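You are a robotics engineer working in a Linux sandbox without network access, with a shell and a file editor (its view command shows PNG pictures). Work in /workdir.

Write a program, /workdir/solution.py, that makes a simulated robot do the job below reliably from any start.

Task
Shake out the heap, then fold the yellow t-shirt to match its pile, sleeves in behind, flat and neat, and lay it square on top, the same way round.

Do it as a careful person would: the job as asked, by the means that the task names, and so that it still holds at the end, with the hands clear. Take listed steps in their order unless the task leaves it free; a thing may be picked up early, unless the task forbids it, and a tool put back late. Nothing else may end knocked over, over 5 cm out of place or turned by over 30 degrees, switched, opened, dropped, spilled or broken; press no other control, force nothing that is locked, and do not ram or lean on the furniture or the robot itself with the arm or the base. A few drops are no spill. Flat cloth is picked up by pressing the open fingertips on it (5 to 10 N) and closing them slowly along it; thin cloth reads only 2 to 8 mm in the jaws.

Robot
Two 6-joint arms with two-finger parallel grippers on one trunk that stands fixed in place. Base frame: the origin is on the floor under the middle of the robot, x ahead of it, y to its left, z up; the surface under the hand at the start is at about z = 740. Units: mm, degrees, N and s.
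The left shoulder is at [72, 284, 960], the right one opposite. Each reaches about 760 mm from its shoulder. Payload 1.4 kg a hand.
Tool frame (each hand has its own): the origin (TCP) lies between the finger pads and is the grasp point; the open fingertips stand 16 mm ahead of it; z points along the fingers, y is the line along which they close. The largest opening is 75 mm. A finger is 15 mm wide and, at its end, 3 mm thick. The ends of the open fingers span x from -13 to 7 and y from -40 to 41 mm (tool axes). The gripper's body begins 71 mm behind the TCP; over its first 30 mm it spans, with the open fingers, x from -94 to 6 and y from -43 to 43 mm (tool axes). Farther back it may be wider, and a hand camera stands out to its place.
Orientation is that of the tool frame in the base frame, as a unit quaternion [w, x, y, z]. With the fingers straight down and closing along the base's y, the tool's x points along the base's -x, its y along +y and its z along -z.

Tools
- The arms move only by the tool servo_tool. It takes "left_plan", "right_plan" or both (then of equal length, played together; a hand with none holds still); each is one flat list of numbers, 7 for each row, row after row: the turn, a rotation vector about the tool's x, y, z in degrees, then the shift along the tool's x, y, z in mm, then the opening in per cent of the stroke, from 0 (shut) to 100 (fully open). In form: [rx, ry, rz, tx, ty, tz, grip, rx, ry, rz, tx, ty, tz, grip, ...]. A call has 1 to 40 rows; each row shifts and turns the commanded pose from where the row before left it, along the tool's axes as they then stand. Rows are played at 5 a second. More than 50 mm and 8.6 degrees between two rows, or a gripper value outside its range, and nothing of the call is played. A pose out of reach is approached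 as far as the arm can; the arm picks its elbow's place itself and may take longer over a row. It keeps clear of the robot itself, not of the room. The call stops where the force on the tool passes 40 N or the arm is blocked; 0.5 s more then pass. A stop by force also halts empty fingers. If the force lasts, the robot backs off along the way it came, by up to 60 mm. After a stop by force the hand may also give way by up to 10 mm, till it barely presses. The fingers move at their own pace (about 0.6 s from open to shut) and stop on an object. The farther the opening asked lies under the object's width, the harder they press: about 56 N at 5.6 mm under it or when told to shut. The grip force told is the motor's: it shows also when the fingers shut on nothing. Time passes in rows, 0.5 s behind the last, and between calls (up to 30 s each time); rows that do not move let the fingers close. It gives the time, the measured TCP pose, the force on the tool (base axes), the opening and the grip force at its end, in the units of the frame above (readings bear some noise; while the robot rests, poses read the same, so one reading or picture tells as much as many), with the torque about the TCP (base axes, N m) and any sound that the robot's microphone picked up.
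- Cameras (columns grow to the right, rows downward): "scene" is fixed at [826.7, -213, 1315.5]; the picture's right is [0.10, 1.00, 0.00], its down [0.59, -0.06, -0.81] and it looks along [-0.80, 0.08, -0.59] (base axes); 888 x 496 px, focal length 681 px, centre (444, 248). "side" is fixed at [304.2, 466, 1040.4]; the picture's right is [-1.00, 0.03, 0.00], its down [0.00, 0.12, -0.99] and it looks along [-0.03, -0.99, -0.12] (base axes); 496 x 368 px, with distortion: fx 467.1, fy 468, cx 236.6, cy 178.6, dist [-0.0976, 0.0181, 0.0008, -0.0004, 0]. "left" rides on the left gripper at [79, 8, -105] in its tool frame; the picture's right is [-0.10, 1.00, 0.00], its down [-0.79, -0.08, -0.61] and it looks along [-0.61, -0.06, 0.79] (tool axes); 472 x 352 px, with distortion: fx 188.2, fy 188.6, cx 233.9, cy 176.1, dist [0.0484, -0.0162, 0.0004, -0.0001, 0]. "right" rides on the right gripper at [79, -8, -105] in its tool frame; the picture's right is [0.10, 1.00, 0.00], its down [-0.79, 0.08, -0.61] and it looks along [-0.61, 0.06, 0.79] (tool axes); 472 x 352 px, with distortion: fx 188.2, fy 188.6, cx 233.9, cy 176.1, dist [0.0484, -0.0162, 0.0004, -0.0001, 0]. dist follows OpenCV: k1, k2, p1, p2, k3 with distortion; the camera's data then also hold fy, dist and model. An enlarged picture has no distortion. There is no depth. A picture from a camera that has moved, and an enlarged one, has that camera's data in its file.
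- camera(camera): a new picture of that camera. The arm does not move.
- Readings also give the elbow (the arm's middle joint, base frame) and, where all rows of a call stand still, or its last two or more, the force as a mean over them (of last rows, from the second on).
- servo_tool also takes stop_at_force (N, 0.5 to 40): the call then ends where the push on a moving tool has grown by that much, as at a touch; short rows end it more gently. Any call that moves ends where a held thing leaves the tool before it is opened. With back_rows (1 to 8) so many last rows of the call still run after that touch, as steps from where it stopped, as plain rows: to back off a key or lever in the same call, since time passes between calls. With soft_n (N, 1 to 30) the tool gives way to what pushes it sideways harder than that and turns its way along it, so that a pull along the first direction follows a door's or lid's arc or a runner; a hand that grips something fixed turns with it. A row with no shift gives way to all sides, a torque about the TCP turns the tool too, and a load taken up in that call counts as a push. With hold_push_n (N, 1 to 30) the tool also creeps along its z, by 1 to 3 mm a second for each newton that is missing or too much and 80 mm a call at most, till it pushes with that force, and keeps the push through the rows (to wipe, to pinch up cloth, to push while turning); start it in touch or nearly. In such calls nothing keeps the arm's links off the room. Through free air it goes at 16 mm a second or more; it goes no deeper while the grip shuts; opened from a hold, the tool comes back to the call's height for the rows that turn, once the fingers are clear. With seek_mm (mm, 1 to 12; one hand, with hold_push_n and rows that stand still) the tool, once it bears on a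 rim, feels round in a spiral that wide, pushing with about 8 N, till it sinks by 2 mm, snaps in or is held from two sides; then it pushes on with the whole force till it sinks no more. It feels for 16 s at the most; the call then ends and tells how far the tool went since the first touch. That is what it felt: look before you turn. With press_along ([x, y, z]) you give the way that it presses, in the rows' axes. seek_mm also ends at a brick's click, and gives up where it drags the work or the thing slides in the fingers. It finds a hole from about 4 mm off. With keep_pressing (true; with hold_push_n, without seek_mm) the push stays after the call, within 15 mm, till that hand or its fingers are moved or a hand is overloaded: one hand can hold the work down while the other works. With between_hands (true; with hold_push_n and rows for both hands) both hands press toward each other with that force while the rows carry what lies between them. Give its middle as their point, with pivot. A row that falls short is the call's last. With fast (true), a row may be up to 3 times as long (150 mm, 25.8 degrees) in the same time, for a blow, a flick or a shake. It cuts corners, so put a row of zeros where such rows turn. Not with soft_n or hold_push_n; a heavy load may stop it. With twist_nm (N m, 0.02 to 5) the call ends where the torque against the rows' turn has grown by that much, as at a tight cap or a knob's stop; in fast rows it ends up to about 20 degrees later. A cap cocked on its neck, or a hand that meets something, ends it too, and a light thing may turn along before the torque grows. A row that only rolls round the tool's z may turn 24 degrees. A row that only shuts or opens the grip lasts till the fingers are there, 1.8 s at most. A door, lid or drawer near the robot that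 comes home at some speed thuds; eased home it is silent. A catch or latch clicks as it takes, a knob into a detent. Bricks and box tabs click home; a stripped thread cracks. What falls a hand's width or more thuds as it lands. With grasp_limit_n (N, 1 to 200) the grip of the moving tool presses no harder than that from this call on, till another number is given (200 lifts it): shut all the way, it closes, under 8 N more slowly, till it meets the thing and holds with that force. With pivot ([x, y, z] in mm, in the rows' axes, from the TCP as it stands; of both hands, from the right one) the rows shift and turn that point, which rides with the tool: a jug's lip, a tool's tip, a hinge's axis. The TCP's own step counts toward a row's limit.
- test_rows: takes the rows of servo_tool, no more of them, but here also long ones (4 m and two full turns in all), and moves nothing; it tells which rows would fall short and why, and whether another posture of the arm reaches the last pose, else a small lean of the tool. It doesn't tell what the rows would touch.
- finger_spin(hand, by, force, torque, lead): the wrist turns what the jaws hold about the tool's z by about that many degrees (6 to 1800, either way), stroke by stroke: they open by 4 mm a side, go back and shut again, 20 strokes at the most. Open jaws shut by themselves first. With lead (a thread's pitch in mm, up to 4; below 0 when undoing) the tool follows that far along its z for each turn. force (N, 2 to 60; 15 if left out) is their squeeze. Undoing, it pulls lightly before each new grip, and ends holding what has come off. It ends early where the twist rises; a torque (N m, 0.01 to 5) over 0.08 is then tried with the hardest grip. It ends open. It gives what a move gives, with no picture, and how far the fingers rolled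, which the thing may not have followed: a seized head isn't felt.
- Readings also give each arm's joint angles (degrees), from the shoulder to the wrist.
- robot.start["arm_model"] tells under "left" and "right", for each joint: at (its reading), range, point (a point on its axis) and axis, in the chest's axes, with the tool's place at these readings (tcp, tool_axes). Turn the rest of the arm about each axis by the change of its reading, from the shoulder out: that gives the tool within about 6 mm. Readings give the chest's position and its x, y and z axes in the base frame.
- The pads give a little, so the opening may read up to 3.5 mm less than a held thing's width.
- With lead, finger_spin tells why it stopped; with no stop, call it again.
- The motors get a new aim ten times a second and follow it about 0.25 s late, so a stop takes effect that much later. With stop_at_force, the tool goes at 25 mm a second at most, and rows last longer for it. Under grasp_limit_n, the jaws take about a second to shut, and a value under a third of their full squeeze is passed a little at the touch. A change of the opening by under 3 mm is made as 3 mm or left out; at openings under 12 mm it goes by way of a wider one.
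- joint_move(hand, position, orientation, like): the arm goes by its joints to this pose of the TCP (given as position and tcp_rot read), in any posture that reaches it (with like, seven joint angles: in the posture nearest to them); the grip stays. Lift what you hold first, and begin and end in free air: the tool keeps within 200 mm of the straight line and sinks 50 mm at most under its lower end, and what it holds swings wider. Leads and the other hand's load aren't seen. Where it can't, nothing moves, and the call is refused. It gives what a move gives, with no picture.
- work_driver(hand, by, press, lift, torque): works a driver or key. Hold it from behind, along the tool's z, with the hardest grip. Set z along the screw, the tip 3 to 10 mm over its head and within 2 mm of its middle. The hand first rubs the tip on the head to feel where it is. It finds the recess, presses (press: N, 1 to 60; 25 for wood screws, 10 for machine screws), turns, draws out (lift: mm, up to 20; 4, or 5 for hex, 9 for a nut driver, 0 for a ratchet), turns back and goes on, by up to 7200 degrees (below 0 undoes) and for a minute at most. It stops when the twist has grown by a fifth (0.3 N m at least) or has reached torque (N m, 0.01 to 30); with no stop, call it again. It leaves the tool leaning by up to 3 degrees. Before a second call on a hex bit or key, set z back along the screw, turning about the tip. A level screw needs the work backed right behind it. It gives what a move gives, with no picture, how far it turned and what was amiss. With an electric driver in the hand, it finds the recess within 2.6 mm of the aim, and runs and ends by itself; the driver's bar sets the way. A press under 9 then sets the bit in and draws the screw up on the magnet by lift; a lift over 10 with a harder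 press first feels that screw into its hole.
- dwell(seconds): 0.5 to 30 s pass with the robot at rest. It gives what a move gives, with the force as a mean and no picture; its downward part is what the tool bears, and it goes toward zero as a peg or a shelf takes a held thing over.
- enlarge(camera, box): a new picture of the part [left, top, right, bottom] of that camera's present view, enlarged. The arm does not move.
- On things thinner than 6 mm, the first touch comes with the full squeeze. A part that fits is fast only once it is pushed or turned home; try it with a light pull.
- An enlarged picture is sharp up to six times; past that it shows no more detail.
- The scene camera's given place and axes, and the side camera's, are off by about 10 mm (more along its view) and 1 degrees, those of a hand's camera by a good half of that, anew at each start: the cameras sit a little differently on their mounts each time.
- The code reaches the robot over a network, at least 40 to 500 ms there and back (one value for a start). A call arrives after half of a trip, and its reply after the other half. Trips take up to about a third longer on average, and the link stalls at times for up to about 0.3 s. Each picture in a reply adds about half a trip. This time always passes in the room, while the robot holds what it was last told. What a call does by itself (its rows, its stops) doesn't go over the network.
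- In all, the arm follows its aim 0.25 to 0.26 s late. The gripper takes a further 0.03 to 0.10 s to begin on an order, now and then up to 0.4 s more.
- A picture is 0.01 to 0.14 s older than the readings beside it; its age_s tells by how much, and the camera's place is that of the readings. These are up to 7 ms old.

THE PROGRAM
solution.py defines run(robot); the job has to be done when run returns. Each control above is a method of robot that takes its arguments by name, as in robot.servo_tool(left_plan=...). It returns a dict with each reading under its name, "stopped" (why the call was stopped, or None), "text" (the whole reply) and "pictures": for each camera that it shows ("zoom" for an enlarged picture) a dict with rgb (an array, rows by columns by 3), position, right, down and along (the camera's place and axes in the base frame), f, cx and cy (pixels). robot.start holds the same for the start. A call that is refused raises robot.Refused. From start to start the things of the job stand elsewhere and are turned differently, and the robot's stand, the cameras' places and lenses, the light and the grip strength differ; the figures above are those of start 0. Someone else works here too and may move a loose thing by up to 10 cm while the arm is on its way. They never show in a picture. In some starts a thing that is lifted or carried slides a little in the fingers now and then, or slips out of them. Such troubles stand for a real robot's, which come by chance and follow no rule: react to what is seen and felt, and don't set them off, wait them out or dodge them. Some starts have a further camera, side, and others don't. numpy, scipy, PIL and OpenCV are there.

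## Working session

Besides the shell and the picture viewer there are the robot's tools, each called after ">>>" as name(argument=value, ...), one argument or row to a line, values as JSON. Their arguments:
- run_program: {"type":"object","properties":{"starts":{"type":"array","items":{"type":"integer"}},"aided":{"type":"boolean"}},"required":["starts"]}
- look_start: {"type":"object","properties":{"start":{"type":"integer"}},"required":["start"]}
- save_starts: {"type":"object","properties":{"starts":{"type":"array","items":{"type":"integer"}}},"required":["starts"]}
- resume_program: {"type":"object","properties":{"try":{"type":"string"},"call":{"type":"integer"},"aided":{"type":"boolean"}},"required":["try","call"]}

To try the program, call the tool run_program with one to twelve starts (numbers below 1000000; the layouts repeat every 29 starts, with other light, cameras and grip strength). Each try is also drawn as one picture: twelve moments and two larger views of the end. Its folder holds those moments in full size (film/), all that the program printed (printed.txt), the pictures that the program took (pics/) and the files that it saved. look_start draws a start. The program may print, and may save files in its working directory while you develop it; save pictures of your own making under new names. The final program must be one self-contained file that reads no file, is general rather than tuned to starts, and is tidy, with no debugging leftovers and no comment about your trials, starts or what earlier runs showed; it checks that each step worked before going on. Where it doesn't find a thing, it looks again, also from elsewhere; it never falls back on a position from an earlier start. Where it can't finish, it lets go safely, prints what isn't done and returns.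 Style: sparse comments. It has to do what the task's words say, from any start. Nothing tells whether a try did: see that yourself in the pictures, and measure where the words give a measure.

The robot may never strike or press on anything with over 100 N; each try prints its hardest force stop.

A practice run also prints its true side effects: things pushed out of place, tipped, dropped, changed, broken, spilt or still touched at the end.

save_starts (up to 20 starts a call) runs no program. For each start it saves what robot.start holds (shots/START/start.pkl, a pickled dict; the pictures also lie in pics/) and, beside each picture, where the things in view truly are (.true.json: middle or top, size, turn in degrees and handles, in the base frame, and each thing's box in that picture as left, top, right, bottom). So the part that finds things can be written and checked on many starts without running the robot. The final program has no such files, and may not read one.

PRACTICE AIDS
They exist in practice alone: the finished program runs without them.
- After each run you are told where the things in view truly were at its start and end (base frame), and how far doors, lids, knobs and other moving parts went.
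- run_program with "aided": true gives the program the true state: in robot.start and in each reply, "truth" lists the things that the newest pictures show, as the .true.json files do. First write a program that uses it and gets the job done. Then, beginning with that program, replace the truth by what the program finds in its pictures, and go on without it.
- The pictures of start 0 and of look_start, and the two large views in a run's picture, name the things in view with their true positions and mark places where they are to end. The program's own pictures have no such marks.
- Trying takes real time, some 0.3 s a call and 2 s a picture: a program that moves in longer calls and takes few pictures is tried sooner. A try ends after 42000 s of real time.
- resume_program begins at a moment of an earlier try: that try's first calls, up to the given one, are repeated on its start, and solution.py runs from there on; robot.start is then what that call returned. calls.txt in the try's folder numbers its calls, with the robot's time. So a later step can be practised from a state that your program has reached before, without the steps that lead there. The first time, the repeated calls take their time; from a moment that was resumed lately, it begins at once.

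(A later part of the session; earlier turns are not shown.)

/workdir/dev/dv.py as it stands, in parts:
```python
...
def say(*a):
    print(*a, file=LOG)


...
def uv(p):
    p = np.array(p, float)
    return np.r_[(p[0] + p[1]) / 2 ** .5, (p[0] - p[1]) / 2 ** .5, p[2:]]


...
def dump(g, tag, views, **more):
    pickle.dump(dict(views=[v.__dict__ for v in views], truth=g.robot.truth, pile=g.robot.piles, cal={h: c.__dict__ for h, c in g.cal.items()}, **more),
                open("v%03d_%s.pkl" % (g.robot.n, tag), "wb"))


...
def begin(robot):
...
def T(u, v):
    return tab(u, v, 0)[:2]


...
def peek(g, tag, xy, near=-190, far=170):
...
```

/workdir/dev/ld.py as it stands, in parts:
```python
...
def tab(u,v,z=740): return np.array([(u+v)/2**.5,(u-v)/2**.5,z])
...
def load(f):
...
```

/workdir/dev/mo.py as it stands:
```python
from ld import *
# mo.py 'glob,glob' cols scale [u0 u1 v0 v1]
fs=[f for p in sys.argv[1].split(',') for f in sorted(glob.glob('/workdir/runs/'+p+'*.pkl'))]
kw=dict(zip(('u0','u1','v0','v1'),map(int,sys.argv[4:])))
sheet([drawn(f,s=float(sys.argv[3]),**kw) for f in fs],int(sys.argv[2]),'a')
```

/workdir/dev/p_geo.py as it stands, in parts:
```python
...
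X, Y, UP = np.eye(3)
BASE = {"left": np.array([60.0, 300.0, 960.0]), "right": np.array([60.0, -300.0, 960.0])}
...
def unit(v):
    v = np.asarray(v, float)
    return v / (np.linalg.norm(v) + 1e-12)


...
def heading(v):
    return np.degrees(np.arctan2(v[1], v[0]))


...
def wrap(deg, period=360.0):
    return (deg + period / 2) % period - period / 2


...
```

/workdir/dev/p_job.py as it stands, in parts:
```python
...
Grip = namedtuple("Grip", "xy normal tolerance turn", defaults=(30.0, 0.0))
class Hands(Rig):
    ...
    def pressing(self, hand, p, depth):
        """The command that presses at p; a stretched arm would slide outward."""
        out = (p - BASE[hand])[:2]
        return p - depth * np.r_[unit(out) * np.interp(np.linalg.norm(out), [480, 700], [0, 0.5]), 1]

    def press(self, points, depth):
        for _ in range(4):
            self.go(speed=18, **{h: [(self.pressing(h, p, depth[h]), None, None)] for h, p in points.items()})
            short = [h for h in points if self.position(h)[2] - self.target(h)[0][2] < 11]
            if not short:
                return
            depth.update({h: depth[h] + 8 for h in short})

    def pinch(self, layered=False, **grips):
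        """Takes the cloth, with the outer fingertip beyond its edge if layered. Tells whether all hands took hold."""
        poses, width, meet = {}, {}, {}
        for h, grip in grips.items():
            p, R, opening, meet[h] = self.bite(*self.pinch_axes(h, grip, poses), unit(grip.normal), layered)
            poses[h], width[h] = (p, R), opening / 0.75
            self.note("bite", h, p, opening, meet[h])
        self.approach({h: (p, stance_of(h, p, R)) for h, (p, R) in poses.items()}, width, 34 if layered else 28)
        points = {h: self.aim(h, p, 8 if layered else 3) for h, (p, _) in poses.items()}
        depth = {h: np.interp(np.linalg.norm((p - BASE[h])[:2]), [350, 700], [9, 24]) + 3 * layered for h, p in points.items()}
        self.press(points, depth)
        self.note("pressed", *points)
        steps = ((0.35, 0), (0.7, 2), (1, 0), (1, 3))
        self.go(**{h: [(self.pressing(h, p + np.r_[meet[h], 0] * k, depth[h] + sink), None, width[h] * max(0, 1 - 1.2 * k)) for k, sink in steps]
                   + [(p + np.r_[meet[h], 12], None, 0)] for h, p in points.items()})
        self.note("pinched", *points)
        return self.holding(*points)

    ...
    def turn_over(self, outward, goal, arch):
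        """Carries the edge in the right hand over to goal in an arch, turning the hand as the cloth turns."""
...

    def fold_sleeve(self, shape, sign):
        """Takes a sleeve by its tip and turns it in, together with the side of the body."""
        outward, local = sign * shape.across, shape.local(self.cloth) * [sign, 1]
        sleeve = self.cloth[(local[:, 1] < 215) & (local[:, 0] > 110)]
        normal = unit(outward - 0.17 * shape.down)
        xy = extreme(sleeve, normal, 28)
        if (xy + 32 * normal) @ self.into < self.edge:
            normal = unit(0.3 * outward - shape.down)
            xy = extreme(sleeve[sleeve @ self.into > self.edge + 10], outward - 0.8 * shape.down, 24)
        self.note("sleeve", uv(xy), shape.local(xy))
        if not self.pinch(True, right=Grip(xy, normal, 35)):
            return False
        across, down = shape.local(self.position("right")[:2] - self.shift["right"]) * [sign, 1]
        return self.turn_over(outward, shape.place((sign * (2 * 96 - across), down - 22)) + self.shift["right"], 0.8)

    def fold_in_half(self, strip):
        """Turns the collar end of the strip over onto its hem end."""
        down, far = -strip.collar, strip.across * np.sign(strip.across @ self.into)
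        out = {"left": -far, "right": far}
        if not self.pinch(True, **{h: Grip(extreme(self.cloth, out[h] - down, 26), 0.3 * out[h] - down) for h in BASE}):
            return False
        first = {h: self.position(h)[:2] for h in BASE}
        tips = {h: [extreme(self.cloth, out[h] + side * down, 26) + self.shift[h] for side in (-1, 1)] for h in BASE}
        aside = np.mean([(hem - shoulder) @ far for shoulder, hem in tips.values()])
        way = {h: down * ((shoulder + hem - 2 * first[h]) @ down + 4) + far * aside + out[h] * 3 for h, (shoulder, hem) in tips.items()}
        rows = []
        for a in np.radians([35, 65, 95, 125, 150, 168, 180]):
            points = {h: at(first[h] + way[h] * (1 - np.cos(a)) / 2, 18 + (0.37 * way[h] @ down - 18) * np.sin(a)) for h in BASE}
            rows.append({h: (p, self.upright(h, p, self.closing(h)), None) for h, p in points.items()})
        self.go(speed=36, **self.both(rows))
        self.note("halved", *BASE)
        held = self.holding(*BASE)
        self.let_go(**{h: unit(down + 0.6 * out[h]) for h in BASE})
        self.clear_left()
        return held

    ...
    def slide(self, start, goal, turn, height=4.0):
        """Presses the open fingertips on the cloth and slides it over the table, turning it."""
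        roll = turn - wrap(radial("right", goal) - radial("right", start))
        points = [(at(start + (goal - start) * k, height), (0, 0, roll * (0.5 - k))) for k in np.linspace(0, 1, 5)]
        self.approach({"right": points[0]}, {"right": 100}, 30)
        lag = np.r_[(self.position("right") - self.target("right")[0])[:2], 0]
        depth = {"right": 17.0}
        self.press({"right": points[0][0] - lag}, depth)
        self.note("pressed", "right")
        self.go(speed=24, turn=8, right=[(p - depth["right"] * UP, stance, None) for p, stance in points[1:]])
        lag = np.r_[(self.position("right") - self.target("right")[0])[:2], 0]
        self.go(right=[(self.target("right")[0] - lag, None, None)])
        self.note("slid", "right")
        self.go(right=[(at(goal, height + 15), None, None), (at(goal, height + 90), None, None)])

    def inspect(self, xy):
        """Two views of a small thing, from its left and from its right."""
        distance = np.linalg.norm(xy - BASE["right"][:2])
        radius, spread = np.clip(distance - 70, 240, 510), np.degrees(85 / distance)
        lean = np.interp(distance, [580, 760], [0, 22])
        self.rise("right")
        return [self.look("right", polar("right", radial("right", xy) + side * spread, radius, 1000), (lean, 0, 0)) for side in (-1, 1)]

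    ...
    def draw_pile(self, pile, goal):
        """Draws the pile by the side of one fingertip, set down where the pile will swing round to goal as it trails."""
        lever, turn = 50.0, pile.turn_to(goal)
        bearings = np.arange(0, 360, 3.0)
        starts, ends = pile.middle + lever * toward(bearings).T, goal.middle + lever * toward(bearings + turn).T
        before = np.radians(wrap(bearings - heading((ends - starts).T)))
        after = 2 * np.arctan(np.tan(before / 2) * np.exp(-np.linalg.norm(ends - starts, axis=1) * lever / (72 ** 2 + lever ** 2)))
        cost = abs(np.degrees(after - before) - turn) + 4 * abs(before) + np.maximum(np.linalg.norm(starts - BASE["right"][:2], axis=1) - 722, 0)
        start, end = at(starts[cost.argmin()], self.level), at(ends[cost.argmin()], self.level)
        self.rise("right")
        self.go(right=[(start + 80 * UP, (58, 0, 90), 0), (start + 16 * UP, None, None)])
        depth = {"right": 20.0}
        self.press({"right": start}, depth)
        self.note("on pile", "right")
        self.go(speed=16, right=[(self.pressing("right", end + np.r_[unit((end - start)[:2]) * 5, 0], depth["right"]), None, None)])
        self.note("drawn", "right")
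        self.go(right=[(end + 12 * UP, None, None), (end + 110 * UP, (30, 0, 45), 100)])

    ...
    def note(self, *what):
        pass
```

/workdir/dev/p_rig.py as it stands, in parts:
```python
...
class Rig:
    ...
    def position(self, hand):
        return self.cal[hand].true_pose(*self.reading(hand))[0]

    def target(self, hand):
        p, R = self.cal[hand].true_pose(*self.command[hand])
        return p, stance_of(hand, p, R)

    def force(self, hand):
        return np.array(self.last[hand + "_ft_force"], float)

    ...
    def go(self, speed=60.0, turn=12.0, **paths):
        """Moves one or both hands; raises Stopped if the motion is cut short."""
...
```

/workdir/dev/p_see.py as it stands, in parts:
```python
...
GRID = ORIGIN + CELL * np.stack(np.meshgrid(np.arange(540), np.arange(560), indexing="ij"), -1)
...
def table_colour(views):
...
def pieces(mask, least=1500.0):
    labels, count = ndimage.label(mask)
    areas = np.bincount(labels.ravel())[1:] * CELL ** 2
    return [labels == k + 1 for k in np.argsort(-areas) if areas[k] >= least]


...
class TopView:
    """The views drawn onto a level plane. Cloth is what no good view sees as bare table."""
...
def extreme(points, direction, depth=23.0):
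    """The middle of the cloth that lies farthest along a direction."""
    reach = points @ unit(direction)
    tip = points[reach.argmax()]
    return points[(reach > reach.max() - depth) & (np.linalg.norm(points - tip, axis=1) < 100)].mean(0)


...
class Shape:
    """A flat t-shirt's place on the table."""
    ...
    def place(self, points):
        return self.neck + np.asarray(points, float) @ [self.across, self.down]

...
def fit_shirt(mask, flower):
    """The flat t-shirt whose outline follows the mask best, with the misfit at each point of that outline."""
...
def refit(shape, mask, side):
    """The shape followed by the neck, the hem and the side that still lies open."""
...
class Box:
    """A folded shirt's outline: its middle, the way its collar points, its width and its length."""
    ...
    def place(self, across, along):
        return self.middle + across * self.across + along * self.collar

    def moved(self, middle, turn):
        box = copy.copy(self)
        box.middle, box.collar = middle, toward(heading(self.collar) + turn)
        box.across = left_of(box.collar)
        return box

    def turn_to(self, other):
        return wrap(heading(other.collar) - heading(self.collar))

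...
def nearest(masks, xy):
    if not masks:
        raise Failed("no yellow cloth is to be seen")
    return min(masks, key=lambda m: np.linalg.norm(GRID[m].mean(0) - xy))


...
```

View /workdir/v/a.jpg

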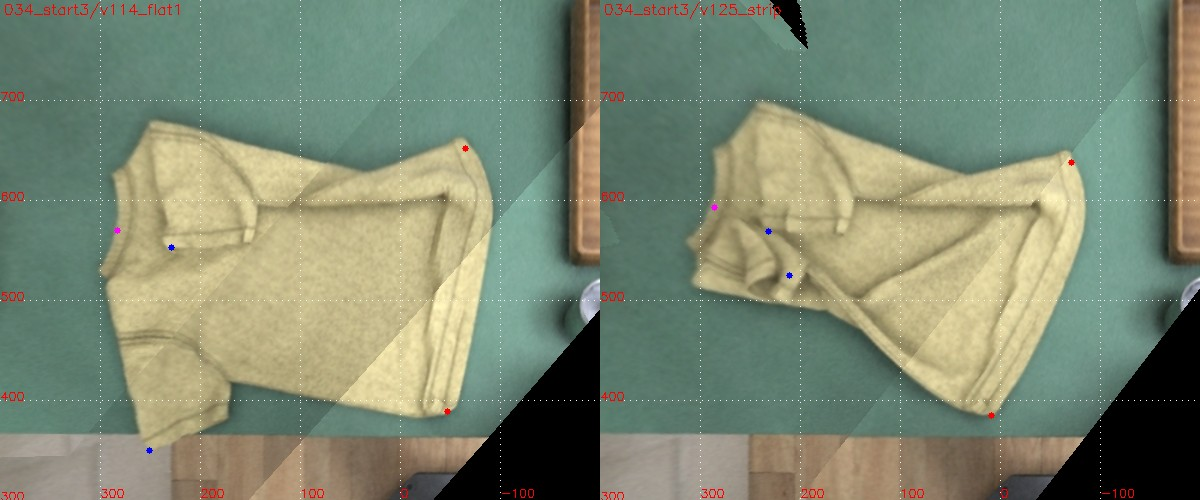

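```bash
cd /workdir/dev; cat ld.py | head -50; ls ../runs/034_start3/pics | head -30; python3 - <<'E'
from ld import *
d=load('/workdir/runs/034_start3/v101_flat.pkl')
print(d['truth']['yellow t-shirt'])
d2=load('/workdir/runs/034_start3/v114_flat1.pkl')
ims=[cv2.resize(v.rgb[:250,40:440],None,fx=1.7,fy=1.7,interpolation=cv2.INTER_CUBIC) for v in (d['views'][0],d2['views'][0])]
cv2.imwrite('/workdir/v/a.jpg',np.hstack(ims)[...,::-1])
E
```

```text
import pickle,glob,os,sys
import numpy as np, cv2
from vis import sheet
src=''.join(open('/workdir/dev/'+f).read() for f in ('p_geo.py','p_rig.py','p_see.py','p_job.py') if os.path.exists('/workdir/dev/'+f))
exec(compile(src,'lib','exec'))
np.set_printoptions(precision=1,suppress=True,linewidth=200)
def tab(u,v,z=740): return np.array([(u+v)/2**.5,(u-v)/2**.5,z])
def uv(p):
    p=np.array(p,float); return np.r_[(p[0]+p[1])/2**.5,(p[0]-p[1])/2**.5,p[2:]]
def load(f):
    d=pickle.load(open(f,'rb'))
    cal={}
    for h,c in d['cal'].items():
        cal[h]=Calibration(h); cal[h].__dict__.update(c)
        if 'gripper' in c: cal[h].clear=ndimage.binary_erosion(~c['gripper'],iterations=4)
    V=[]
    old=cal['right'].x[12]>.2 and 'gripper' in d['cal']['right']
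    if old:
        X=pickle.load(open('/workdir/dev/newcal.pkl','rb'))[int(f.split('start')[1].split('/')[0])]
        for h in cal: cal[h].x=X[h]
    for x in d['views']:
        v=View.__new__(View); v.__dict__.update(x); V.append(v)
        if old: cal[v.hand].correct(v)
        if not hasattr(v,'clear'):
            v.clear=cal[v.hand].clear
    d['views']=V; d['cal']=cal
    return d
def tmosaic(views,u0=-250,u1=620,v0=280,v1=980,s=1.5,z=743):
    # table frame picture: u to the left, v upward (as the robot sees it)
    Vv,U=np.meshgrid(np.arange(v1,v0,-s),np.arange(u1,u0,-s),indexing='ij')
    P=np.stack([(U+Vv)/2**.5,(U-Vv)/2**.5,U*0+z],-1)
    out=np.zeros(U.shape+(3,),np.float32); W=np.zeros(U.shape,np.float32)
    for v in views:
        px=v.project(P).astype(np.float32)
        im=cv2.remap(v.rgb,px[...,0],px[...,1],cv2.INTER_LINEAR).astype(np.float32)
        ok=cv2.remap(v.clear.astype(np.uint8),px[...,0],px[...,1],cv2.INTER_NEAREST)>0
        d=P-v.p; r=np.linalg.norm(d,axis=-1)
        w=ok*((-d[...,2]/r)**2*400/r*(v.K[0,0]/188)**.3)**20
        out+=im*w[...,None]; W+=w
    im=(out/np.maximum(W,1e-30)[...,None]).astype(np.uint8)
    def pt(p):
        q=uv(p); return int((u1-q[0])/s),int((v1-q[1])/s)
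    for u in range(int(np.ceil(u0/100))*100,u1,100):
        c=int((u1-u)/s); im[::6,c:c+1]=(255,255,255); cv2.putText(im,str(u),(c,im.shape[0]-3),0,.4,(255,0,0))
    for v in range(int(np.ceil(v0/100))*100,v1,100):
        r=int((v1-v)/s); im[r:r+1,::6]=(255,255,255); cv2.putText(im,str(v),(0,r),0,.4,(255,0,0))
    return im,pt
def drawn(f,truth=True,**kw):
    d=load(f); im,pt=tmosaic(d['views'],**kw)
    t=d['truth'].get('yellow t-shirt')
116_right.json
116_right.png
118_right.json
118_right.png
120_right.json
120_right.png
122_right.json
122_right.png
125_right.json
125_right.png
133_right.json
133_right.png
135_right.json
135_right.png
138_right.json
138_right.png
140_right.json
140_right.png
148_right.json
148_right.png
150_right.json
150_right.png
{'name': 'yellow t-shirt', 'centre': [463.0, -306.0, 743.0], 'corners': [[379.0, -536.0, 744.0], [671.0, -428.0, 747.0], [419.0, -69.0, 747.0], [227.0, -310.0, 748.0]], 'top_z': 760.0, 'own_corners': [[379.0, -536.0, 744.0], [237.0, -305.0, 751.0], [419.0, -69.0, 747.0], [671.0, -428.0, 747.0]], 'lies_open': 0.98, 'neck': [599.0, -202.0, 742.0]}
```

View /workdir/v/a.jpg

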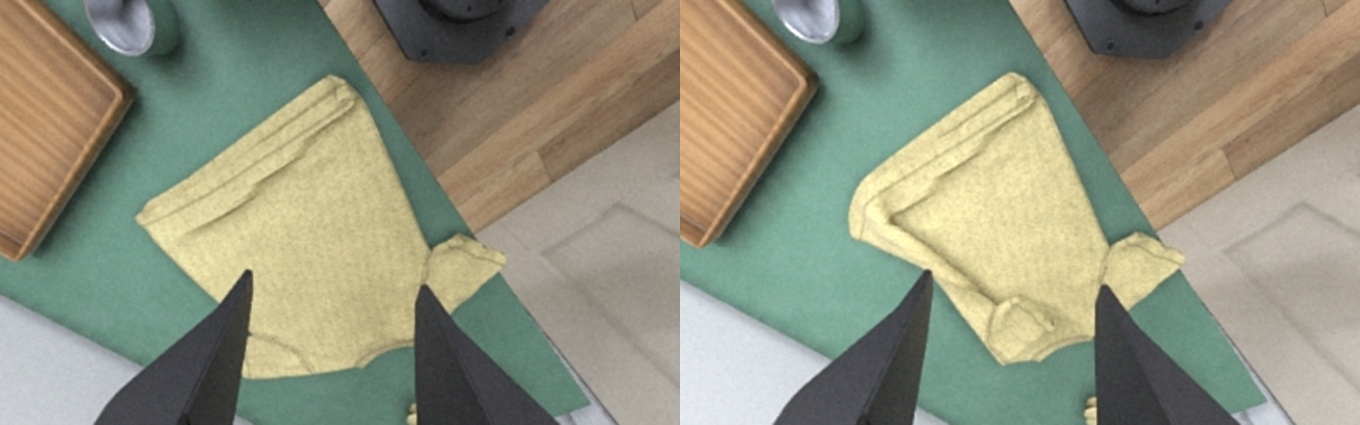

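```bash
cd /workdir/dev; for d in ../runs/0{1,2}*; do echo $(basename $d) $(cd $d; ls v*.pkl 2>/dev/null | sed 's/.pkl//' | tr '\n' ' '); done | grep " v" ; grep -ln "shoulder" e*.py; cat e24.py
```

```text
010_start0 v043_cal v077_hung v089_laid
010_start1 v043_cal v055_hung v067_laid
010_start19 v043_cal v060_hung v072_laid
010_start3 v043_cal v055_hung v067_laid
010_start4 v043_cal v055_hung v067_laid
010_start5 v043_cal v074_hung v086_laid
011_start0 v098_start v114_hung
013_start0 v099_start v111_hung
014_start0 v127_laid
015_start0 v140_sleeve v152_hem v163_hem2
016_start0 v173_half v185_twist
017_start0 v189_pile v202_pile
018_start0 v189_pile v202_pile
019_start0 v189_pile v191_hover v203_pile
021_start0 v133_before
022_start0 v151_laid
024_start3 v047_heap v073_lay1 v095_lay2
025_start3 v101_flat v118_flat1 v138_strip
026_start3 v142_strip
027_start3 v142_strip v155_half
028_start3 v159_pile v163_half v180_flipped
029_start3 v159_half v168_turned


def run(robot):
    g, _ = begin(robot)
    peek(g, "heap", g.middle, -100, 100)
    d = g.into - g.along
    if g.pinch_both(g.corner(-d), g.corner(d), d):
        g.shake_and_lay(170, 3, 50)
    peek(g, "lay1", T(60, 560))
    a, b = g.along - g.into, g.along + g.into
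    if g.pinch_both(g.corner(a), g.corner(b), b):
        g.shake_and_lay(165, 12, 20)
    peek(g, "lay2", T(90, 570))
```

```bash
cd /workdir/dev; python3 - <<'E'
s=open('p_job.py').read()
a=s.index("    def fold_sleeve(self")
b=s.index("    def fold_in_half(self")
s=s[:a]+'''    def fold_hem_corner(self, shape, sign):
        outward, local = sign * shape.across, shape.local(self.cloth) * [sign, 1]
        xy = extreme(self.cloth[(local[:, 1] > 280) & (local[:, 0] > 60)], outward + 0.8 * shape.down, 28)
        self.note("corner", uv(xy), shape.local(xy))
        if not self.pinch(True, right=Grip(xy, unit(outward + 0.25 * shape.down), 30)):
            return False
        across, down = shape.local(self.position("right")[:2] - self.shift["right"]) * [sign, 1]
        return self.turn_over(outward, shape.place((sign * (2 * 74 - across), down - 16)) + self.shift["right"], 1.0)

    def fold_sleeve(self, shape, sign):
        """Takes a sleeve by its tip and turns it in, together with the side of the body."""
        outward, local = sign * shape.across, shape.local(self.cloth) * [sign, 1]
        normal = unit(outward - 0.17 * shape.down)
        xy = extreme(self.cloth[(local[:, 1] < 215) & (local[:, 0] > 110)], normal, 28)
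        self.note("sleeve", uv(xy), shape.local(xy))
        if not self.pinch(True, right=Grip(xy, normal, 35)):
            return False
        across, down = shape.local(self.position("right")[:2] - self.shift["right"]) * [sign, 1]
        return self.turn_over(outward, shape.place((sign * (2 * 91 - across), down - 4)) + self.shift["right"], 0.75)

'''+s[b:]
open('p_job.py','w').write(s)
E
cat > e35.py <<'E'


def run(robot):
    g, _ = begin(robot)
    peek(g, "flat", g.middle)
    shape = fit_shirt(g.mask, None)
    far = np.sign(shape.across @ g.into)
    g.fold_hem_corner(shape, far)
    peek(g, "flat1", g.middle)
    g.fold_sleeve(shape, far)
    peek(g, "flat2", g.middle)
    shape = refit(shape, g.mask, -far)
    say(uv(shape.neck), heading(shape.down))
    p = shape.place((far * 45, 195))
    g.slide(p, p + g.into * 55, 0)
    peek(g, "flat3", g.middle)
    shape = refit(Shape(shape.neck + g.into * 45, shape.down), g.mask, -far)
    say(uv(shape.neck), heading(shape.down))
    g.fold_hem_corner(shape, -far)
    peek(g, "flat4", g.middle)
    g.fold_sleeve(shape, -far)
    peek(g, "strip", g.middle, -170, 120)
E
python3 - <<'E'
import json
t=json.load(open('fakeviews.json'))
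for k in range(1,6): t['flat%d'%k]=t['flat']
json.dump(t,open('fakeviews.json','w'))
E
python3 mk.py e35.py ../runs/024_start3/c095.pkl && python3 fake.py 3 | tail -5; grep -v "aim\|==" /tmp/fake/log.txt | cut -c1-150
```

```text
start 3 time 185.09999999999988
    corner [-89.6 649.8] [131.3 370.8]
    bite right [ 398.9 -530.3  743. ] 36.0 [-5.5 14.5]
pressed  #104 t=120.7 r uv [-92.5 657.7 740.2] err [ 2.5  5.  11.4] F [0.  0.  5.5] open 36.0 st [ -9.    6.3 -55.4]
pinched  #105 t=122.3 r uv [-86.3 643.3 759.3] err [2.3 4.7 4.2] F [0. 0. 0.] open 3 st [ -9.    6.3 -55.4]
folded   #106 t=124.3 r uv [-50.3 551.9 756.7] err [2.4 4.8 3.6] F [0. 0. 0.] open 3 st [ 35.4 -20.  -77.2]
    sleeve [163.7 776.2] [210.5  99. ]
    bite right [ 667.6 -440.6  747.4] 36.0 [-5.8 14.4]
pressed  #117 t=134.9 r uv [157.1 778.  745.2] err [ 2.6  5.  21.2] F [ 0.   0.  17.9] open 36.0 st [ 35.4  27.5 -24.7]
pinched  #118 t=136.5 r uv [166.9 769.7 767.3] err [2.3 4.6 7.8] F [0. 0. 0.] open 3 st [ 35.4  27.5 -24.8]
folded   #119 t=139.5 r uv [213.3 553.7 759. ] err [2.4 4.7 5.9] F [0. 0. 0.] open 3 st [ 21.2 -34.8 -46.9]
[298.  585.4] -146.58460694747922
pressed  #129 t=149.3 r uv [ 98.5 591.  741.4] err [ 2.5  5.  14.2] F [0.  0.  6.9] open 75.0 st [ 0.1 -0.   2.1]
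slid     #131 t=151.5 r uv [ 97.9 645.7 741.5] err [ 2.5  5.  14.4] F [0.  0.  6.5] open 75.0 st [ 0.1 -0.  -2.1]
[298.3 585.1] -146.4903632592697
    corner [-33.7 394. ] [-121.2  363.4]
    bite right [ 248.2 -297.8  745.6] 36.0 [12.7 -8.9]
pressed  #143 t=161.9 r uv [-34.6 386.8 740. ] err [ 2.5  5.  14.2] F [ 0.   0.  10.6] open 36.0 st [ -3.2 -22.5 -51.8]
pinched  #144 t=163.5 r uv [-32.1 401.7 759.8] err [2.3 4.7 2.1] F [0. 0. 0.] open 3 st [ -3.2 -22.5 -51.7]
folded   #145 t=165.5 r uv [-30.  488.  756.1] err [2.2 4.6 3.1] F [0. 0. 0.] open 3 st [-31.7  25.7 -37.5]
    sleeve [236.8 384.2] [-184.6  100.2]
    bite right [433.5 -91.4 743. ] 48 [  8.7 -19.7]
pressed  #156 t=175.1 r uv [242.5 371.7 741.8] err [ 2.5  5.  13.9] F [0. 0. 8.] open 48.0 st [ -1.  -11.    5.4]
pinched  #157 t=176.7 r uv [234.5 391.5 759.4] err [2.3 4.7 4.3] F [0. 0. 0.] open 3 st [ -1.  -11.    5.4]
folded   #158 t=179.3 r uv [206.5 565.7 759. ] err [2.3 4.6 5.9] F [0. 0. 0.] open 3 st [ -0.4  34.6 -46.6]
```

>>> resume_program(
  try="024_start3",
  call=95,
  aided=true,
)

```text
start 3: the program crashed; ended at 167 s after 47 calls; force stops 1, the hardest at 40 N; side effects: tee is still touched; picture: runs/035_start3/film.png
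truly, at the start (base frame, mm): yellow t-shirt middle [398.0, -245.0, 773.0], its own corners (two of the hem, then the upper outer ends) [[473.0, -299.0, 750.0], [434.0, -225.0, 741.0], [389.0, -142.0, 745.0], [367.0, -335.0, 741.0]], the middle of its top edge [311.0, -214.0, 745.0], 21% lying open; steel pot middle [198.0, -467.0, 768.0], turned 135.0 degrees; door middle [475.0, 546.0, 999.0], turned to 0.0 degrees (shut 0.0, open 100.0); brass sieve middle [136.0, -508.0, 764.0], turned 135.0 degrees; door lever middle [679.0, 342.0, 1021.0], turned to -0.0 degrees (shut 0.0, open 40.0); splash ring middle [98.0, -567.0, 747.0], turned 135.0 degrees; washer lid middle [19.0, -589.0, 750.0], turned 135.0 degrees; wooden caddy middle [251.0, -675.0, 756.0], turned -135.0 degrees
truly, at the end (base frame, mm): yellow t-shirt middle [484.0, -330.0, 745.0], its own corners (two of the hem, then the upper outer ends) [[371.0, -456.0, 757.0], [267.0, -348.0, 750.0], [444.0, -107.0, 748.0], [541.0, -298.0, 758.0]], the middle of its top edge [635.0, -240.0, 742.0], 78% lying open; steel pot middle [198.0, -467.0, 768.0], turned 135.0 degrees; brass sieve middle [136.0, -508.0, 764.0], turned 135.0 degrees; splash ring middle [98.0, -567.0, 747.0], turned 135.0 degrees; wooden caddy middle [251.0, -675.0, 756.0], turned -135.0 degrees; washer lid middle [19.0, -589.0, 750.0], turned 135.0 degrees; door middle [475.0, 546.0, 999.0], turned to 0.0 degrees (shut 0.0, open 100.0); door lever middle [679.0, 342.0, 1021.0], turned to -0.0 degrees (shut 0.0, open 40.0)
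truly, parts that move: door turns from 0 (shut) to 100 (open) degrees: 0 at the start, 0 to 0 on the way, 0 at the end; door lever turns from 0 (shut) to 40 (open) degrees: -0 at the start, -0 to -0 on the way, -0 at the end
Traceback (most recent call last):
  File "solution.py", line 1265, in run
    g.fold_hem_corner(shape, -far)
    ~~~~~~~~~~~~~~~~~^^^^^^^^^^^^^
  File "solution.py", line 900, in fold_hem_corner
    if not self.pinch(True, right=Grip(xy, unit(outward + 0.25 * shape.down), 30)):
           ~~~~~~~~~~^^^^^^^^^^^^^^^^^^^^^^^^^^^^^^^^^^^^^^^^^^^^^^^^^^^^^^^^^^^^^
  File "solution.py", line 771, in pinch
    self.press(points, depth)
    ~~~~~~~~~~^^^^^^^^^^^^^^^
  File "solution.py", line 755, in press
    self.go(speed=18, **{h: [(self.pressing(h, p, depth[h]), None, None)] for h, p in points.items()})
    ~~~~~~~^^^^^^^^^^^^^^^^^^^^^^^^^^^^^^^^^^^^^^^^^^^^^^^^^^^^^^^^^^^^^^^^^^^^^^^^^^^^^^^^^^^^^^^^^^^
  File "solution.py", line 422, in go
    raise Stopped(self.last["stopped"] or "a pose was out of reach")
<run_path>.Stopped: stopped in row 3 (right hand): the force on the tool passed its limit at 40 N (the readings are from after the stop); the commanded pose is now the measured one
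```

```bash
cd /workdir/dev; grep -v "bite\|pressed" ../runs/035_start3/log.txt | cut -c1-130; python3 mo.py '035_start3/v1[1-9]' 3 1.1 -170 380 330 810
```

```text
== flat #101 t=119 top 760.0 open 0.98
    corner [-90. 650.] [132. 370.]
    aim right [-2. -0.] 0.97 [-2. -3.  4.]
pinched  #105 t=124.3 r uv [-87. 642. 748.] err [-3.  1. -7.] F [ 0.  1. -0.] open 1.9 st [ -9.   6. -55.]
folded   #106 t=126.4 r uv [-47. 546. 755.] err [5. 1. 2.] F [-0.  1.  0.] open 1.9 st [ 35. -21. -76.]
== flat1 #114 t=134 top 768.0 open 0.88
    sleeve [146. 758.] [194. 118.]
    aim right [ 2. -4.] 0.97 [0. 2. 7.]
pinched  #118 t=140.1 r uv [145. 754. 750.] err [ 0. -3. -9.] F [-2. -2.  1.] open 2.2 st [ 29.  28. -34.]
folded   #119 t=143.2 r uv [191. 571. 759.] err [6. 2. 6.] F [ 1. -0. -0.] open 2.2 st [ 23. -34. -43.]
== flat2 #127 t=151 top 782.0 open 0.78
[294. 587.] -145.86002585557074
slid     #131 t=156.3 r uv [ 95. 649. 746.] err [ 4. -6. 19.] F [-1. -4.  4.] open 75.1 st [ 0. -0. -2.]
== flat3 #139 t=163 top 781.0 open 0.78
[296. 630.] -144.76508023158138
    corner [-39. 448.] [-122.  361.]
    aim right [-0. -0.] 0.98 [5. 2. 2.]
   !! call 142 servo_tool stopped: stopped in row 3 (right hand): the force on the tool passed its limit at 40 N (the readings are
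```

View /workdir/v/a.jpg

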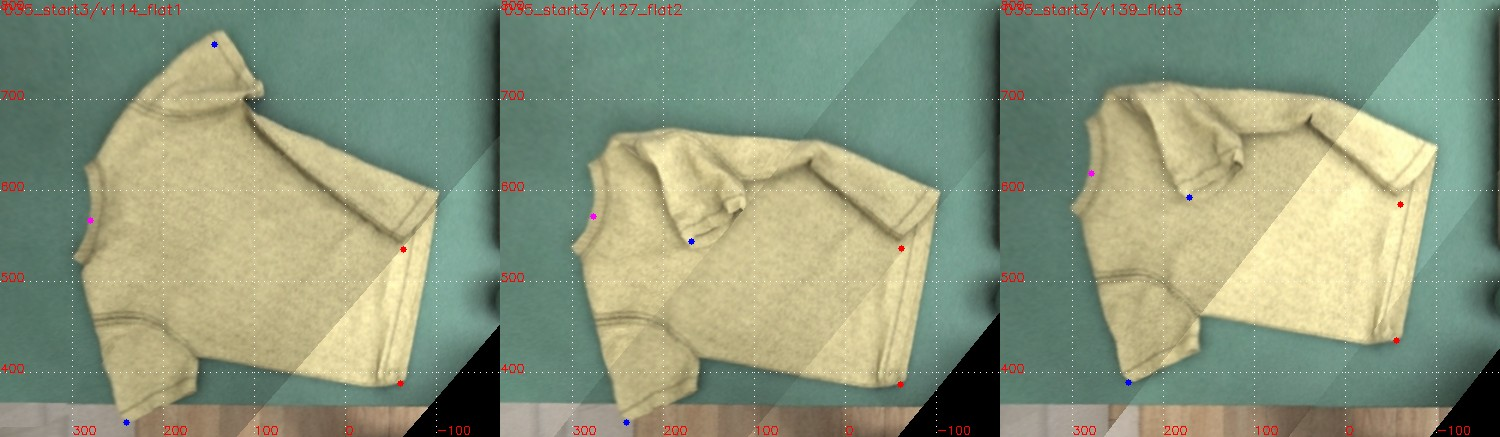

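```bash
cd /workdir/dev; tail -3 ../runs/035_start3/calls.txt | cut -c1-900; ls ../runs/035_start3/film; python3 - <<'E'
import cv2,glob
f=sorted(glob.glob('/workdir/runs/035_start3/film/*'))
im=cv2.imread('/workdir/runs/035_start3/film.png'); cv2.imwrite('/workdir/v/a.jpg',im[600:])
E
```

```text
140 165.6 s servo_tool
141 165.8 s camera
142 167.2 s servo_tool
00_114s.png
01_121s.png
02_121s.png
03_128s.png
04_137s.png
05_137s.png
06_145s.png
07_145s.png
08_153s.png
09_162s.png
10_162s.png
11_167s.png
```

View /workdir/v/a.jpg

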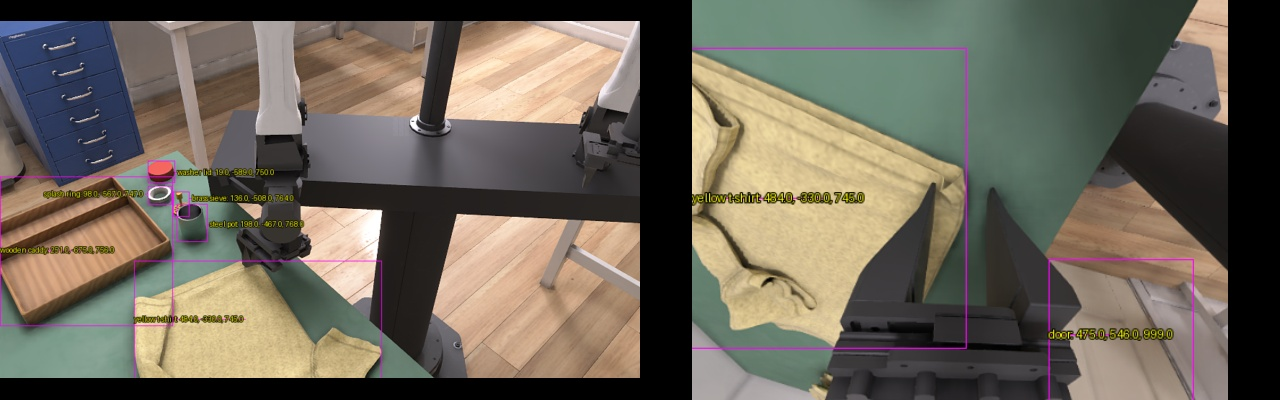

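```bash
cd /workdir/dev; python3 - <<'E'
s=open('p_job.py').read()
a=s.index("    def press(self, points, depth):")
b=s.index("    def pinch(self")
s=s[:a]+'''    def press(self, points, extra=0.0):
        """Sets the fingertips down until the soft arm gives way, and tells how deep each hand is then commanded."""
        depth = {h: np.interp(np.linalg.norm((p - BASE[h])[:2]), [220, 350, 700], [2, 9 + extra, 24 + extra]) for h, p in points.items()}
        paths = {h: [(p + 8 * UP, None, None), (self.pressing(h, p, depth[h]), None, None, 3)] for h, p in points.items()}
        for _ in range(4):
            self.go(speed=18, **paths)
            short = [h for h in points if self.position(h)[2] - self.target(h)[0][2] < 11 and self.force(h)[2] < 12]
            if not short:
                break
            depth.update({h: 1.2 * depth[h] + 4 for h in short})
            paths = {h: [(self.pressing(h, p, depth[h]), None, None, 2)] for h, p in points.items()}
        return depth

'''+s[b:]
s=s.replace('''        depth = {h: np.interp(np.linalg.norm((p - BASE[h])[:2]), [350, 700], [9, 24]) + 3 * layered for h, p in points.items()}
        self.press(points, depth)
''','''        depth = self.press(points, 3 * layered)
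''')
s=s.replace('''        depth = {"right": 17.0}
        self.press({"right": points[0][0] - lag}, depth)
''','''        depth = self.press({"right": points[0][0] - lag}, 3)
''')
s=s.replace('''        depth = {"right": 20.0}
        self.press({"right": start}, depth)
''','''        depth = self.press({"right": start})
''')
s=s.replace('''        across, down = shape.local(self.position("right")[:2] - self.shift["right"]) * [sign, 1]
        return self.turn_over(outward, shape.place((sign * (2 * 74 - across), down - 16)) + self.shift["right"], 1.0)''','''        across, down = shape.local(self.position("right")[:2] - self.shift["right"]) * [sign, 1]
        self.note("held at", across, down)
        return self.turn_over(outward, shape.place((sign * (2 * 80 - across), down - 16)) + self.shift["right"], 1.0)''')
s=s.replace('''        across, down = shape.local(self.position("right")[:2] - self.shift["right"]) * [sign, 1]
        return self.turn_over(outward, shape.place((sign * (2 * 91 - across), down - 4)) + self.shift["right"], 0.75)''','''        self.note("held at", shape.local(self.position("right")[:2] - self.shift["right"]))
        return self.turn_over(outward, shape.place((sign * -20, 70)) + self.shift["right"], 0.8)''')
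open('p_job.py','w').write(s)
E
python3 mk.py e35.py ../runs/024_start3/c095.pkl && python3 fake.py 3 | tail -5; grep "held\|folded" /tmp/fake/log.txt | cut -c1-150
```

```text
start 3 time 189.4999999999999
    held at 124.36 368.71
folded   #106 t=124.7 r uv [-52.4 563.7 756.8] err [2.4 4.8 3.7] F [0. 0. 0.] open 3 st [ 35.7 -19.3 -78.2]
    held at [203.6  97.1]
folded   #119 t=140.1 r uv [235.7 559.3 759.3] err [2.4 4.7 6.1] F [0. 0. 0.] open 3 st [ 20.5 -35.2 -45.7]
    held at 113.94 360.26
folded   #147 t=169.1 r uv [-27.6 476.2 756. ] err [2.2 4.6 3. ] F [0. 0. 0.] open 3 st [-31.   26.7 -35.8]
    held at [-177.  101.]
folded   #160 t=183.5 r uv [228.  595.5 759.5] err [2.3 4.7 6.4] F [0. 0. 0.] open 3 st [  7.9  34.2 -47.8]
```

>>> resume_program(
  try="024_start3",
  call=95,
  aided=true,
)

```text
start 3: the program ran to its end; ended at 197 s after 70 calls; force stops 0; side effects: none; picture: runs/036_start3/film.png
truly, at the start (base frame, mm): yellow t-shirt middle [398.0, -245.0, 773.0], its own corners (two of the hem, then the upper outer ends) [[473.0, -299.0, 750.0], [434.0, -225.0, 741.0], [389.0, -142.0, 745.0], [367.0, -335.0, 741.0]], the middle of its top edge [311.0, -214.0, 745.0], 21% lying open; steel pot middle [198.0, -467.0, 768.0], turned 135.0 degrees; door middle [475.0, 546.0, 999.0], turned to 0.0 degrees (shut 0.0, open 100.0); brass sieve middle [136.0, -508.0, 764.0], turned 135.0 degrees; door lever middle [679.0, 342.0, 1021.0], turned to -0.0 degrees (shut 0.0, open 40.0); splash ring middle [98.0, -567.0, 747.0], turned 135.0 degrees; washer lid middle [19.0, -589.0, 750.0], turned 135.0 degrees; wooden caddy middle [251.0, -675.0, 756.0], turned -135.0 degrees
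truly, at the end (base frame, mm): yellow t-shirt middle [492.0, -340.0, 748.0], its own corners (two of the hem, then the upper outer ends) [[351.0, -447.0, 746.0], [341.0, -414.0, 753.0], [604.0, -276.0, 766.0], [568.0, -258.0, 751.0]], the middle of its top edge [629.0, -243.0, 742.0], 52% lying open; door middle [475.0, 546.0, 999.0], turned to 0.0 degrees (shut 0.0, open 100.0); door lever middle [679.0, 342.0, 1021.0], turned to -0.0 degrees (shut 0.0, open 40.0); steel pot middle [198.0, -467.0, 768.0], turned 135.0 degrees
truly, parts that move: door turns from 0 (shut) to 100 (open) degrees: 0 at the start, 0 to 0 on the way, 0 at the end; door lever turns from 0 (shut) to 40 (open) degrees: -0 at the start, -0 to -0 on the way, -0 at the end
```

```bash
cd /workdir/dev; grep -v "bite\|pinched" ../runs/036_start3/log.txt | cut -c1-130; python3 mo.py '036_start3/v*flat[124],036_start3/v*strip' 4 1.2 -150 340 340 810
```

```text
== flat #101 t=119 top 760.0 open 0.98
    corner [-90. 650.] [132. 370.]
    aim right [-2.  2.] 0.97 [-2. -3.  4.]
pressed  #104 t=123.1 r uv [-91. 658. 746.] err [-2.  4. 17.] F [-0. -1.  5.] open 35.5 st [ -9.   6. -55.]
    held at 123.07 368.25
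folded   #106 t=126.8 r uv [-50. 558. 755.] err [5. 1. 2.] F [-0.  1.  0.] open 1.9 st [ 36. -20. -77.]
== flat1 #114 t=135 top 767.0 open 0.89
    sleeve [148. 763.] [200. 116.]
    aim right [ 2. -4.] 0.96 [1. 3. 7.]
pressed  #117 t=139.0 r uv [146. 776. 748.] err [ 8.  4. 24.] F [-2. -2.  7.] open 40.0 st [ 31.  29. -35.]
    held at [193. 118.]
folded   #119 t=143.7 r uv [238. 560. 759.] err [6. 1. 6.] F [-1. -1.  0.] open 1.9 st [ 21. -35. -38.]
== flat2 #127 t=151 top 776.0 open 0.75
[294. 585.] -145.36578294742327
pressed  #129 t=154.9 r uv [ 97. 596. 744.] err [ 3.  1. 15.] F [-1. -1.  5.] open 75.1 st [ 0. -0.  2.]
slid     #131 t=157.2 r uv [ 95. 649. 746.] err [ 2. -6. 18.] F [-2. -5.  4.] open 74.7 st [ 0. -0. -2.]
== flat3 #139 t=164 top 773.0 open 0.75
[293. 622.] -143.15643147198975
    corner [-46. 452.] [-121.  360.]
    aim right [-0. -0.] 0.97 [4. 2. 1.]
pressed  #144 t=170.5 r uv [-48. 443. 743.] err [ 2.  0. 11.] F [ 2. -3. 20.] open 35.9 st [  8.  -9. -63.]
    held at 117.29 366.55
folded   #146 t=174.3 r uv [-45. 532. 756.] err [3. 1. 3.] F [-1. -1.  0.] open 1.9 st [-35.  20. -53.]
== flat4 #154 t=182 top 773.0 open 0.71
    sleeve [225. 404.] [-206.   98.]
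    aim right [-0. -0.] 0.93 [7. 1. 2.]
pressed  #157 t=185.9 r uv [227. 395. 744.] err [ 4.  4. 16.] F [-1. -1.  7.] open 37.7 st [  0. -11.  -2.]
    held at [-207.  110.]
folded   #159 t=190.4 r uv [225. 630. 759.] err [ 3. -2.  6.] F [-2. -2.  1.] open 2.2 st [ 11.  31. -55.]
== strip #165 t=197 top 773.0 open 0.52
```

View /workdir/v/a.jpg

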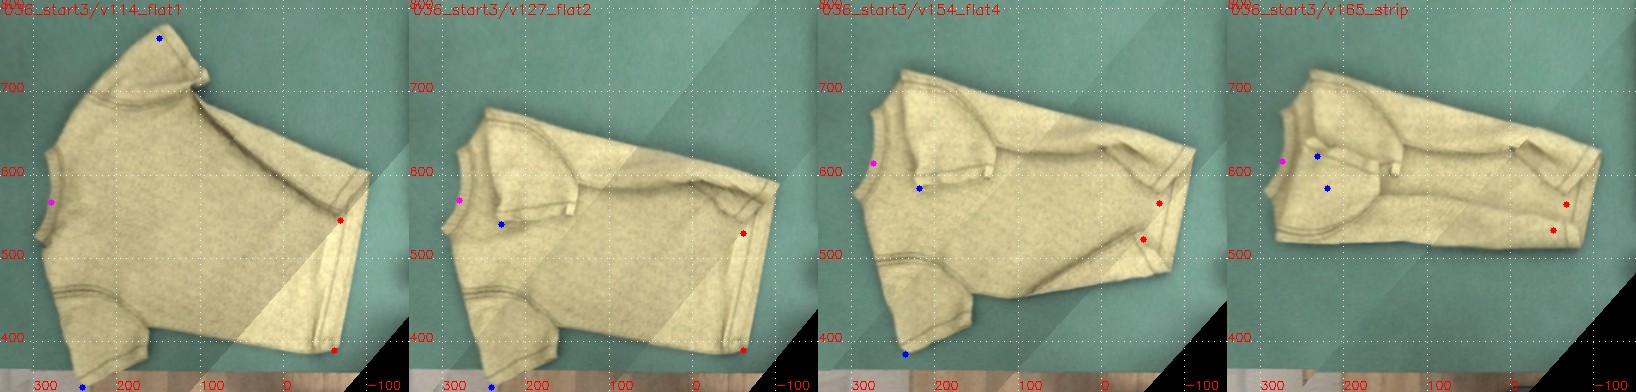

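```bash
cd /workdir/dev; python3 - <<'E'
from ld import *
for f in ('036_start3/v165_strip',):
    d=load('/workdir/runs/'+f+'.pkl'); col=table_colour(d['views'])
    top=TopView(d['views'],col,6); m=pieces(top.cloth,8000)
    m=nearest(m,tab(100,600)[:2])
    b=Box(m,tab(1,0,0)[:2]); print(uv(b.middle),b.size,45-heading(b.collar))
    L=(GRID[m]-b.middle)@np.transpose([b.across,b.collar])
    for y in range(-190,200,30):
        s=L[abs(L[:,1]-y)<4,0]
        if len(s): print(y, s.min().round(), s.max().round(), np.ptp(s).round())
E
grep -n "def fold_hem_corner" -A26 p_job.py
```

```text
[ 91.4 590.4] [196.1 376.6] 12.339088439941406
-190 -76.0 38.0 114.0
-160 -84.0 46.0 130.0
-130 -89.0 52.0 141.0
-100 -90.0 61.0 151.0
-70 -90.0 66.0 156.0
-40 -91.0 71.0 162.0
-10 -93.0 73.0 166.0
20 -95.0 77.0 171.0
50 -95.0 84.0 180.0
80 -97.0 91.0 188.0
110 -98.0 99.0 198.0
140 -101.0 105.0 206.0
170 -100.0 105.0 205.0
210:    def fold_hem_corner(self, shape, sign):
211-        outward, local = sign * shape.across, shape.local(self.cloth) * [sign, 1]
212-        xy = extreme(self.cloth[(local[:, 1] > 280) & (local[:, 0] > 60)], outward + 0.8 * shape.down, 28)
213-        self.note("corner", uv(xy), shape.local(xy))
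214-        if not self.pinch(True, right=Grip(xy, unit(outward + 0.25 * shape.down), 30)):
215-            return False
216-        across, down = shape.local(self.position("right")[:2] - self.shift["right"]) * [sign, 1]
217-        self.note("held at", across, down)
218-        return self.turn_over(outward, shape.place((sign * (2 * 80 - across), down - 16)) + self.shift["right"], 1.0)
219-
220-    def fold_sleeve(self, shape, sign):
221-        """Takes a sleeve by its tip and turns it in, together with the side of the body."""
222-        outward, local = sign * shape.across, shape.local(self.cloth) * [sign, 1]
223-        normal = unit(outward - 0.17 * shape.down)
224-        xy = extreme(self.cloth[(local[:, 1] < 215) & (local[:, 0] > 110)], normal, 28)
225-        self.note("sleeve", uv(xy), shape.local(xy))
226-        if not self.pinch(True, right=Grip(xy, normal, 35)):
227-            return False
228-        self.note("held at", shape.local(self.position("right")[:2] - self.shift["right"]))
229-        return self.turn_over(outward, shape.place((sign * -20, 70)) + self.shift["right"], 0.8)
230-
231-    def fold_in_half(self, strip):
232-        """Turns the collar end of the strip over onto its hem end."""
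233-        down, far = -strip.collar, strip.across * np.sign(strip.across @ self.into)
234-        out = {"left": -far, "right": far}
235-        if not self.pinch(True, **{h: Grip(extreme(self.cloth, out[h] - down, 26), 0.3 * out[h] - down) for h in BASE}):
236-            return False
```

```bash
cd /workdir/dev; python3 - <<'E'
s=open('p_job.py').read()
s=s.replace("(2 * 80 - across), down - 16)","(2 * 87 - across), down - 14)").replace("(sign * -20, 70)","(sign * -30, 80)")
s=s.replace('''    def inspect(self, xy):''','''    def shove(self, box, goal, height):
        """Slides folded cloth toward goal, going a little too far because it lags behind the fingers."""
        way = goal.middle - box.middle
        self.slide(box.middle, goal.middle + 0.08 * way + 4 * unit(way), 1.12 * box.turn_to(goal), height)

    def inspect(self, xy):''')
open('p_job.py','w').write(s)
E
cat > e37.py <<'E'


def run(robot):
    g, _ = begin(robot)
    strip = Box(g.mask, g.along)
    goal = strip.moved(strip.middle + g.into * (g.edge + 108 - strip.middle @ g.into), wrap(heading(g.along) - heading(strip.collar)))
    g.shove(strip, goal, 6)
    peek(g, "strip2", goal.middle, -170, 120)
    strip = Box(g.mask, g.along)
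    say(uv(strip.middle), strip.size, 45 - heading(strip.collar))
    g.fold_in_half(strip)
    views = peek(g, "half", strip.middle - 100 * strip.collar, -100, 100)
    pack = Box(g.mask, -strip.collar)
    say(uv(pack.middle), pack.size, 45 - heading(pack.collar), pack.fill)
    goal = pack.moved(T(90, 530), wrap(heading(g.into) - heading(pack.collar)))
    g.shove(pack, goal, 16)
    peek(g, "turned", goal.middle, -100, 100)
    pack = Box(g.mask, g.into)
    say(uv(pack.middle), pack.size, 45 - heading(pack.collar), pack.fill)
E
python3 - <<'E'
import json
t=json.load(open('fakeviews.json'))
t['strip2']='025_start3/v138_strip.pkl'; t['turned']=t['half']
json.dump(t,open('fakeviews.json','w'))
E
python3 mk.py e37.py ../runs/036_start3/c165.pkl && python3 fake.py 3 | tail -5; cat /tmp/fake/log.txt | cut -c1-150
```

```text
start 3 time 240.19999999999993
pressed  #168 t=201.2 r uv [ 92. 591. 741.] err [-2. -1. 18.] F [ 0.  0. 11.] open 75.0 st [ 0. -0. -0.]
slid     #170 t=204.2 r uv [ 92. 461. 741.] err [-2. -1. 17.] F [ 0.  0. 10.] open 75.0 st [ 0. -0.  0.]
== strip2 #176 t=209 top 773.0 open 0.52
[ 96.2 552.7] [203.4 380.6] 7.8152923583984375
    bite left [ 564.7 -164.2  748.6] 34.0 [ -8.5 -11.7]
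    bite right [ 645.6 -274.   747.8] 36.0 [-14.1   6.4]
    aim left [0. 0.] 1.0 [ 5.1 -3.3 -5.1]
    aim right [0. 0.] 1.0 [-1.8 -0.3  4. ]
pressed  #180 t=213.2 l uv [282.7 503.5 750. ] err [ 1.3  5.7 27.5] F [ 0.   0.  37.6] open 34.0 st [ 48.9  -2.4 -12.5]
pressed  #180 t=213.2 r uv [258.6 646.6 743.1] err [-1.6 -1.2 17.5] F [ 0.   0.  18.8] open 36.0 st [ 27.2  39.7 -54.5]
pinched  #181 t=214.8 l uv [268.9 517.7 755.5] err [ 1.4  5.9 -5.1] F [0. 0. 0.] open 3 st [ 48.9  -2.4 -12.5]
pinched  #181 t=214.8 r uv [257.3 635.8 763.8] err [-1.6 -1.1  4.1] F [0. 0. 0.] open 3 st [ 27.2  39.7 -54.6]
halved   #182 t=219.0 l uv [-54.2 467.6 756.3] err [ 1.3  6.5 -4.9] F [0.  0.  1.7] open 3 st [ 61.5 -25.  -30. ]
halved   #182 t=219.0 r uv [-96.2 592.9 762.9] err [-1.7  0.3  4.9] F [0. 0. 0.] open 3 st [   0.    -0.  -100.2]
== half #189 t=227 top 773.0 open 0.52
[ 38.3 511.8] [196.8 210.4] 144.68878173828125 0.9398133754890914
pressed  #194 t=233.6 r uv [ 38.2 511.8 740.8] err [-2.1 -0.3 17.8] F [ 0.   0.  10.8] open 75.0 st [ 0.1 -0.1 28. ]
slid     #196 t=236.6 r uv [ 98.1 533.1 741.6] err [-2.  -0.6 18.6] F [ 0.   0.  11.8] open 75.0 st [  0.1  -0.  -28.1]
== turned #201 t=240 top 773.0 open 0.52
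[ 38.3 511.8] [210.4 196.8] 54.688781738281264 0.9398133754890914
```

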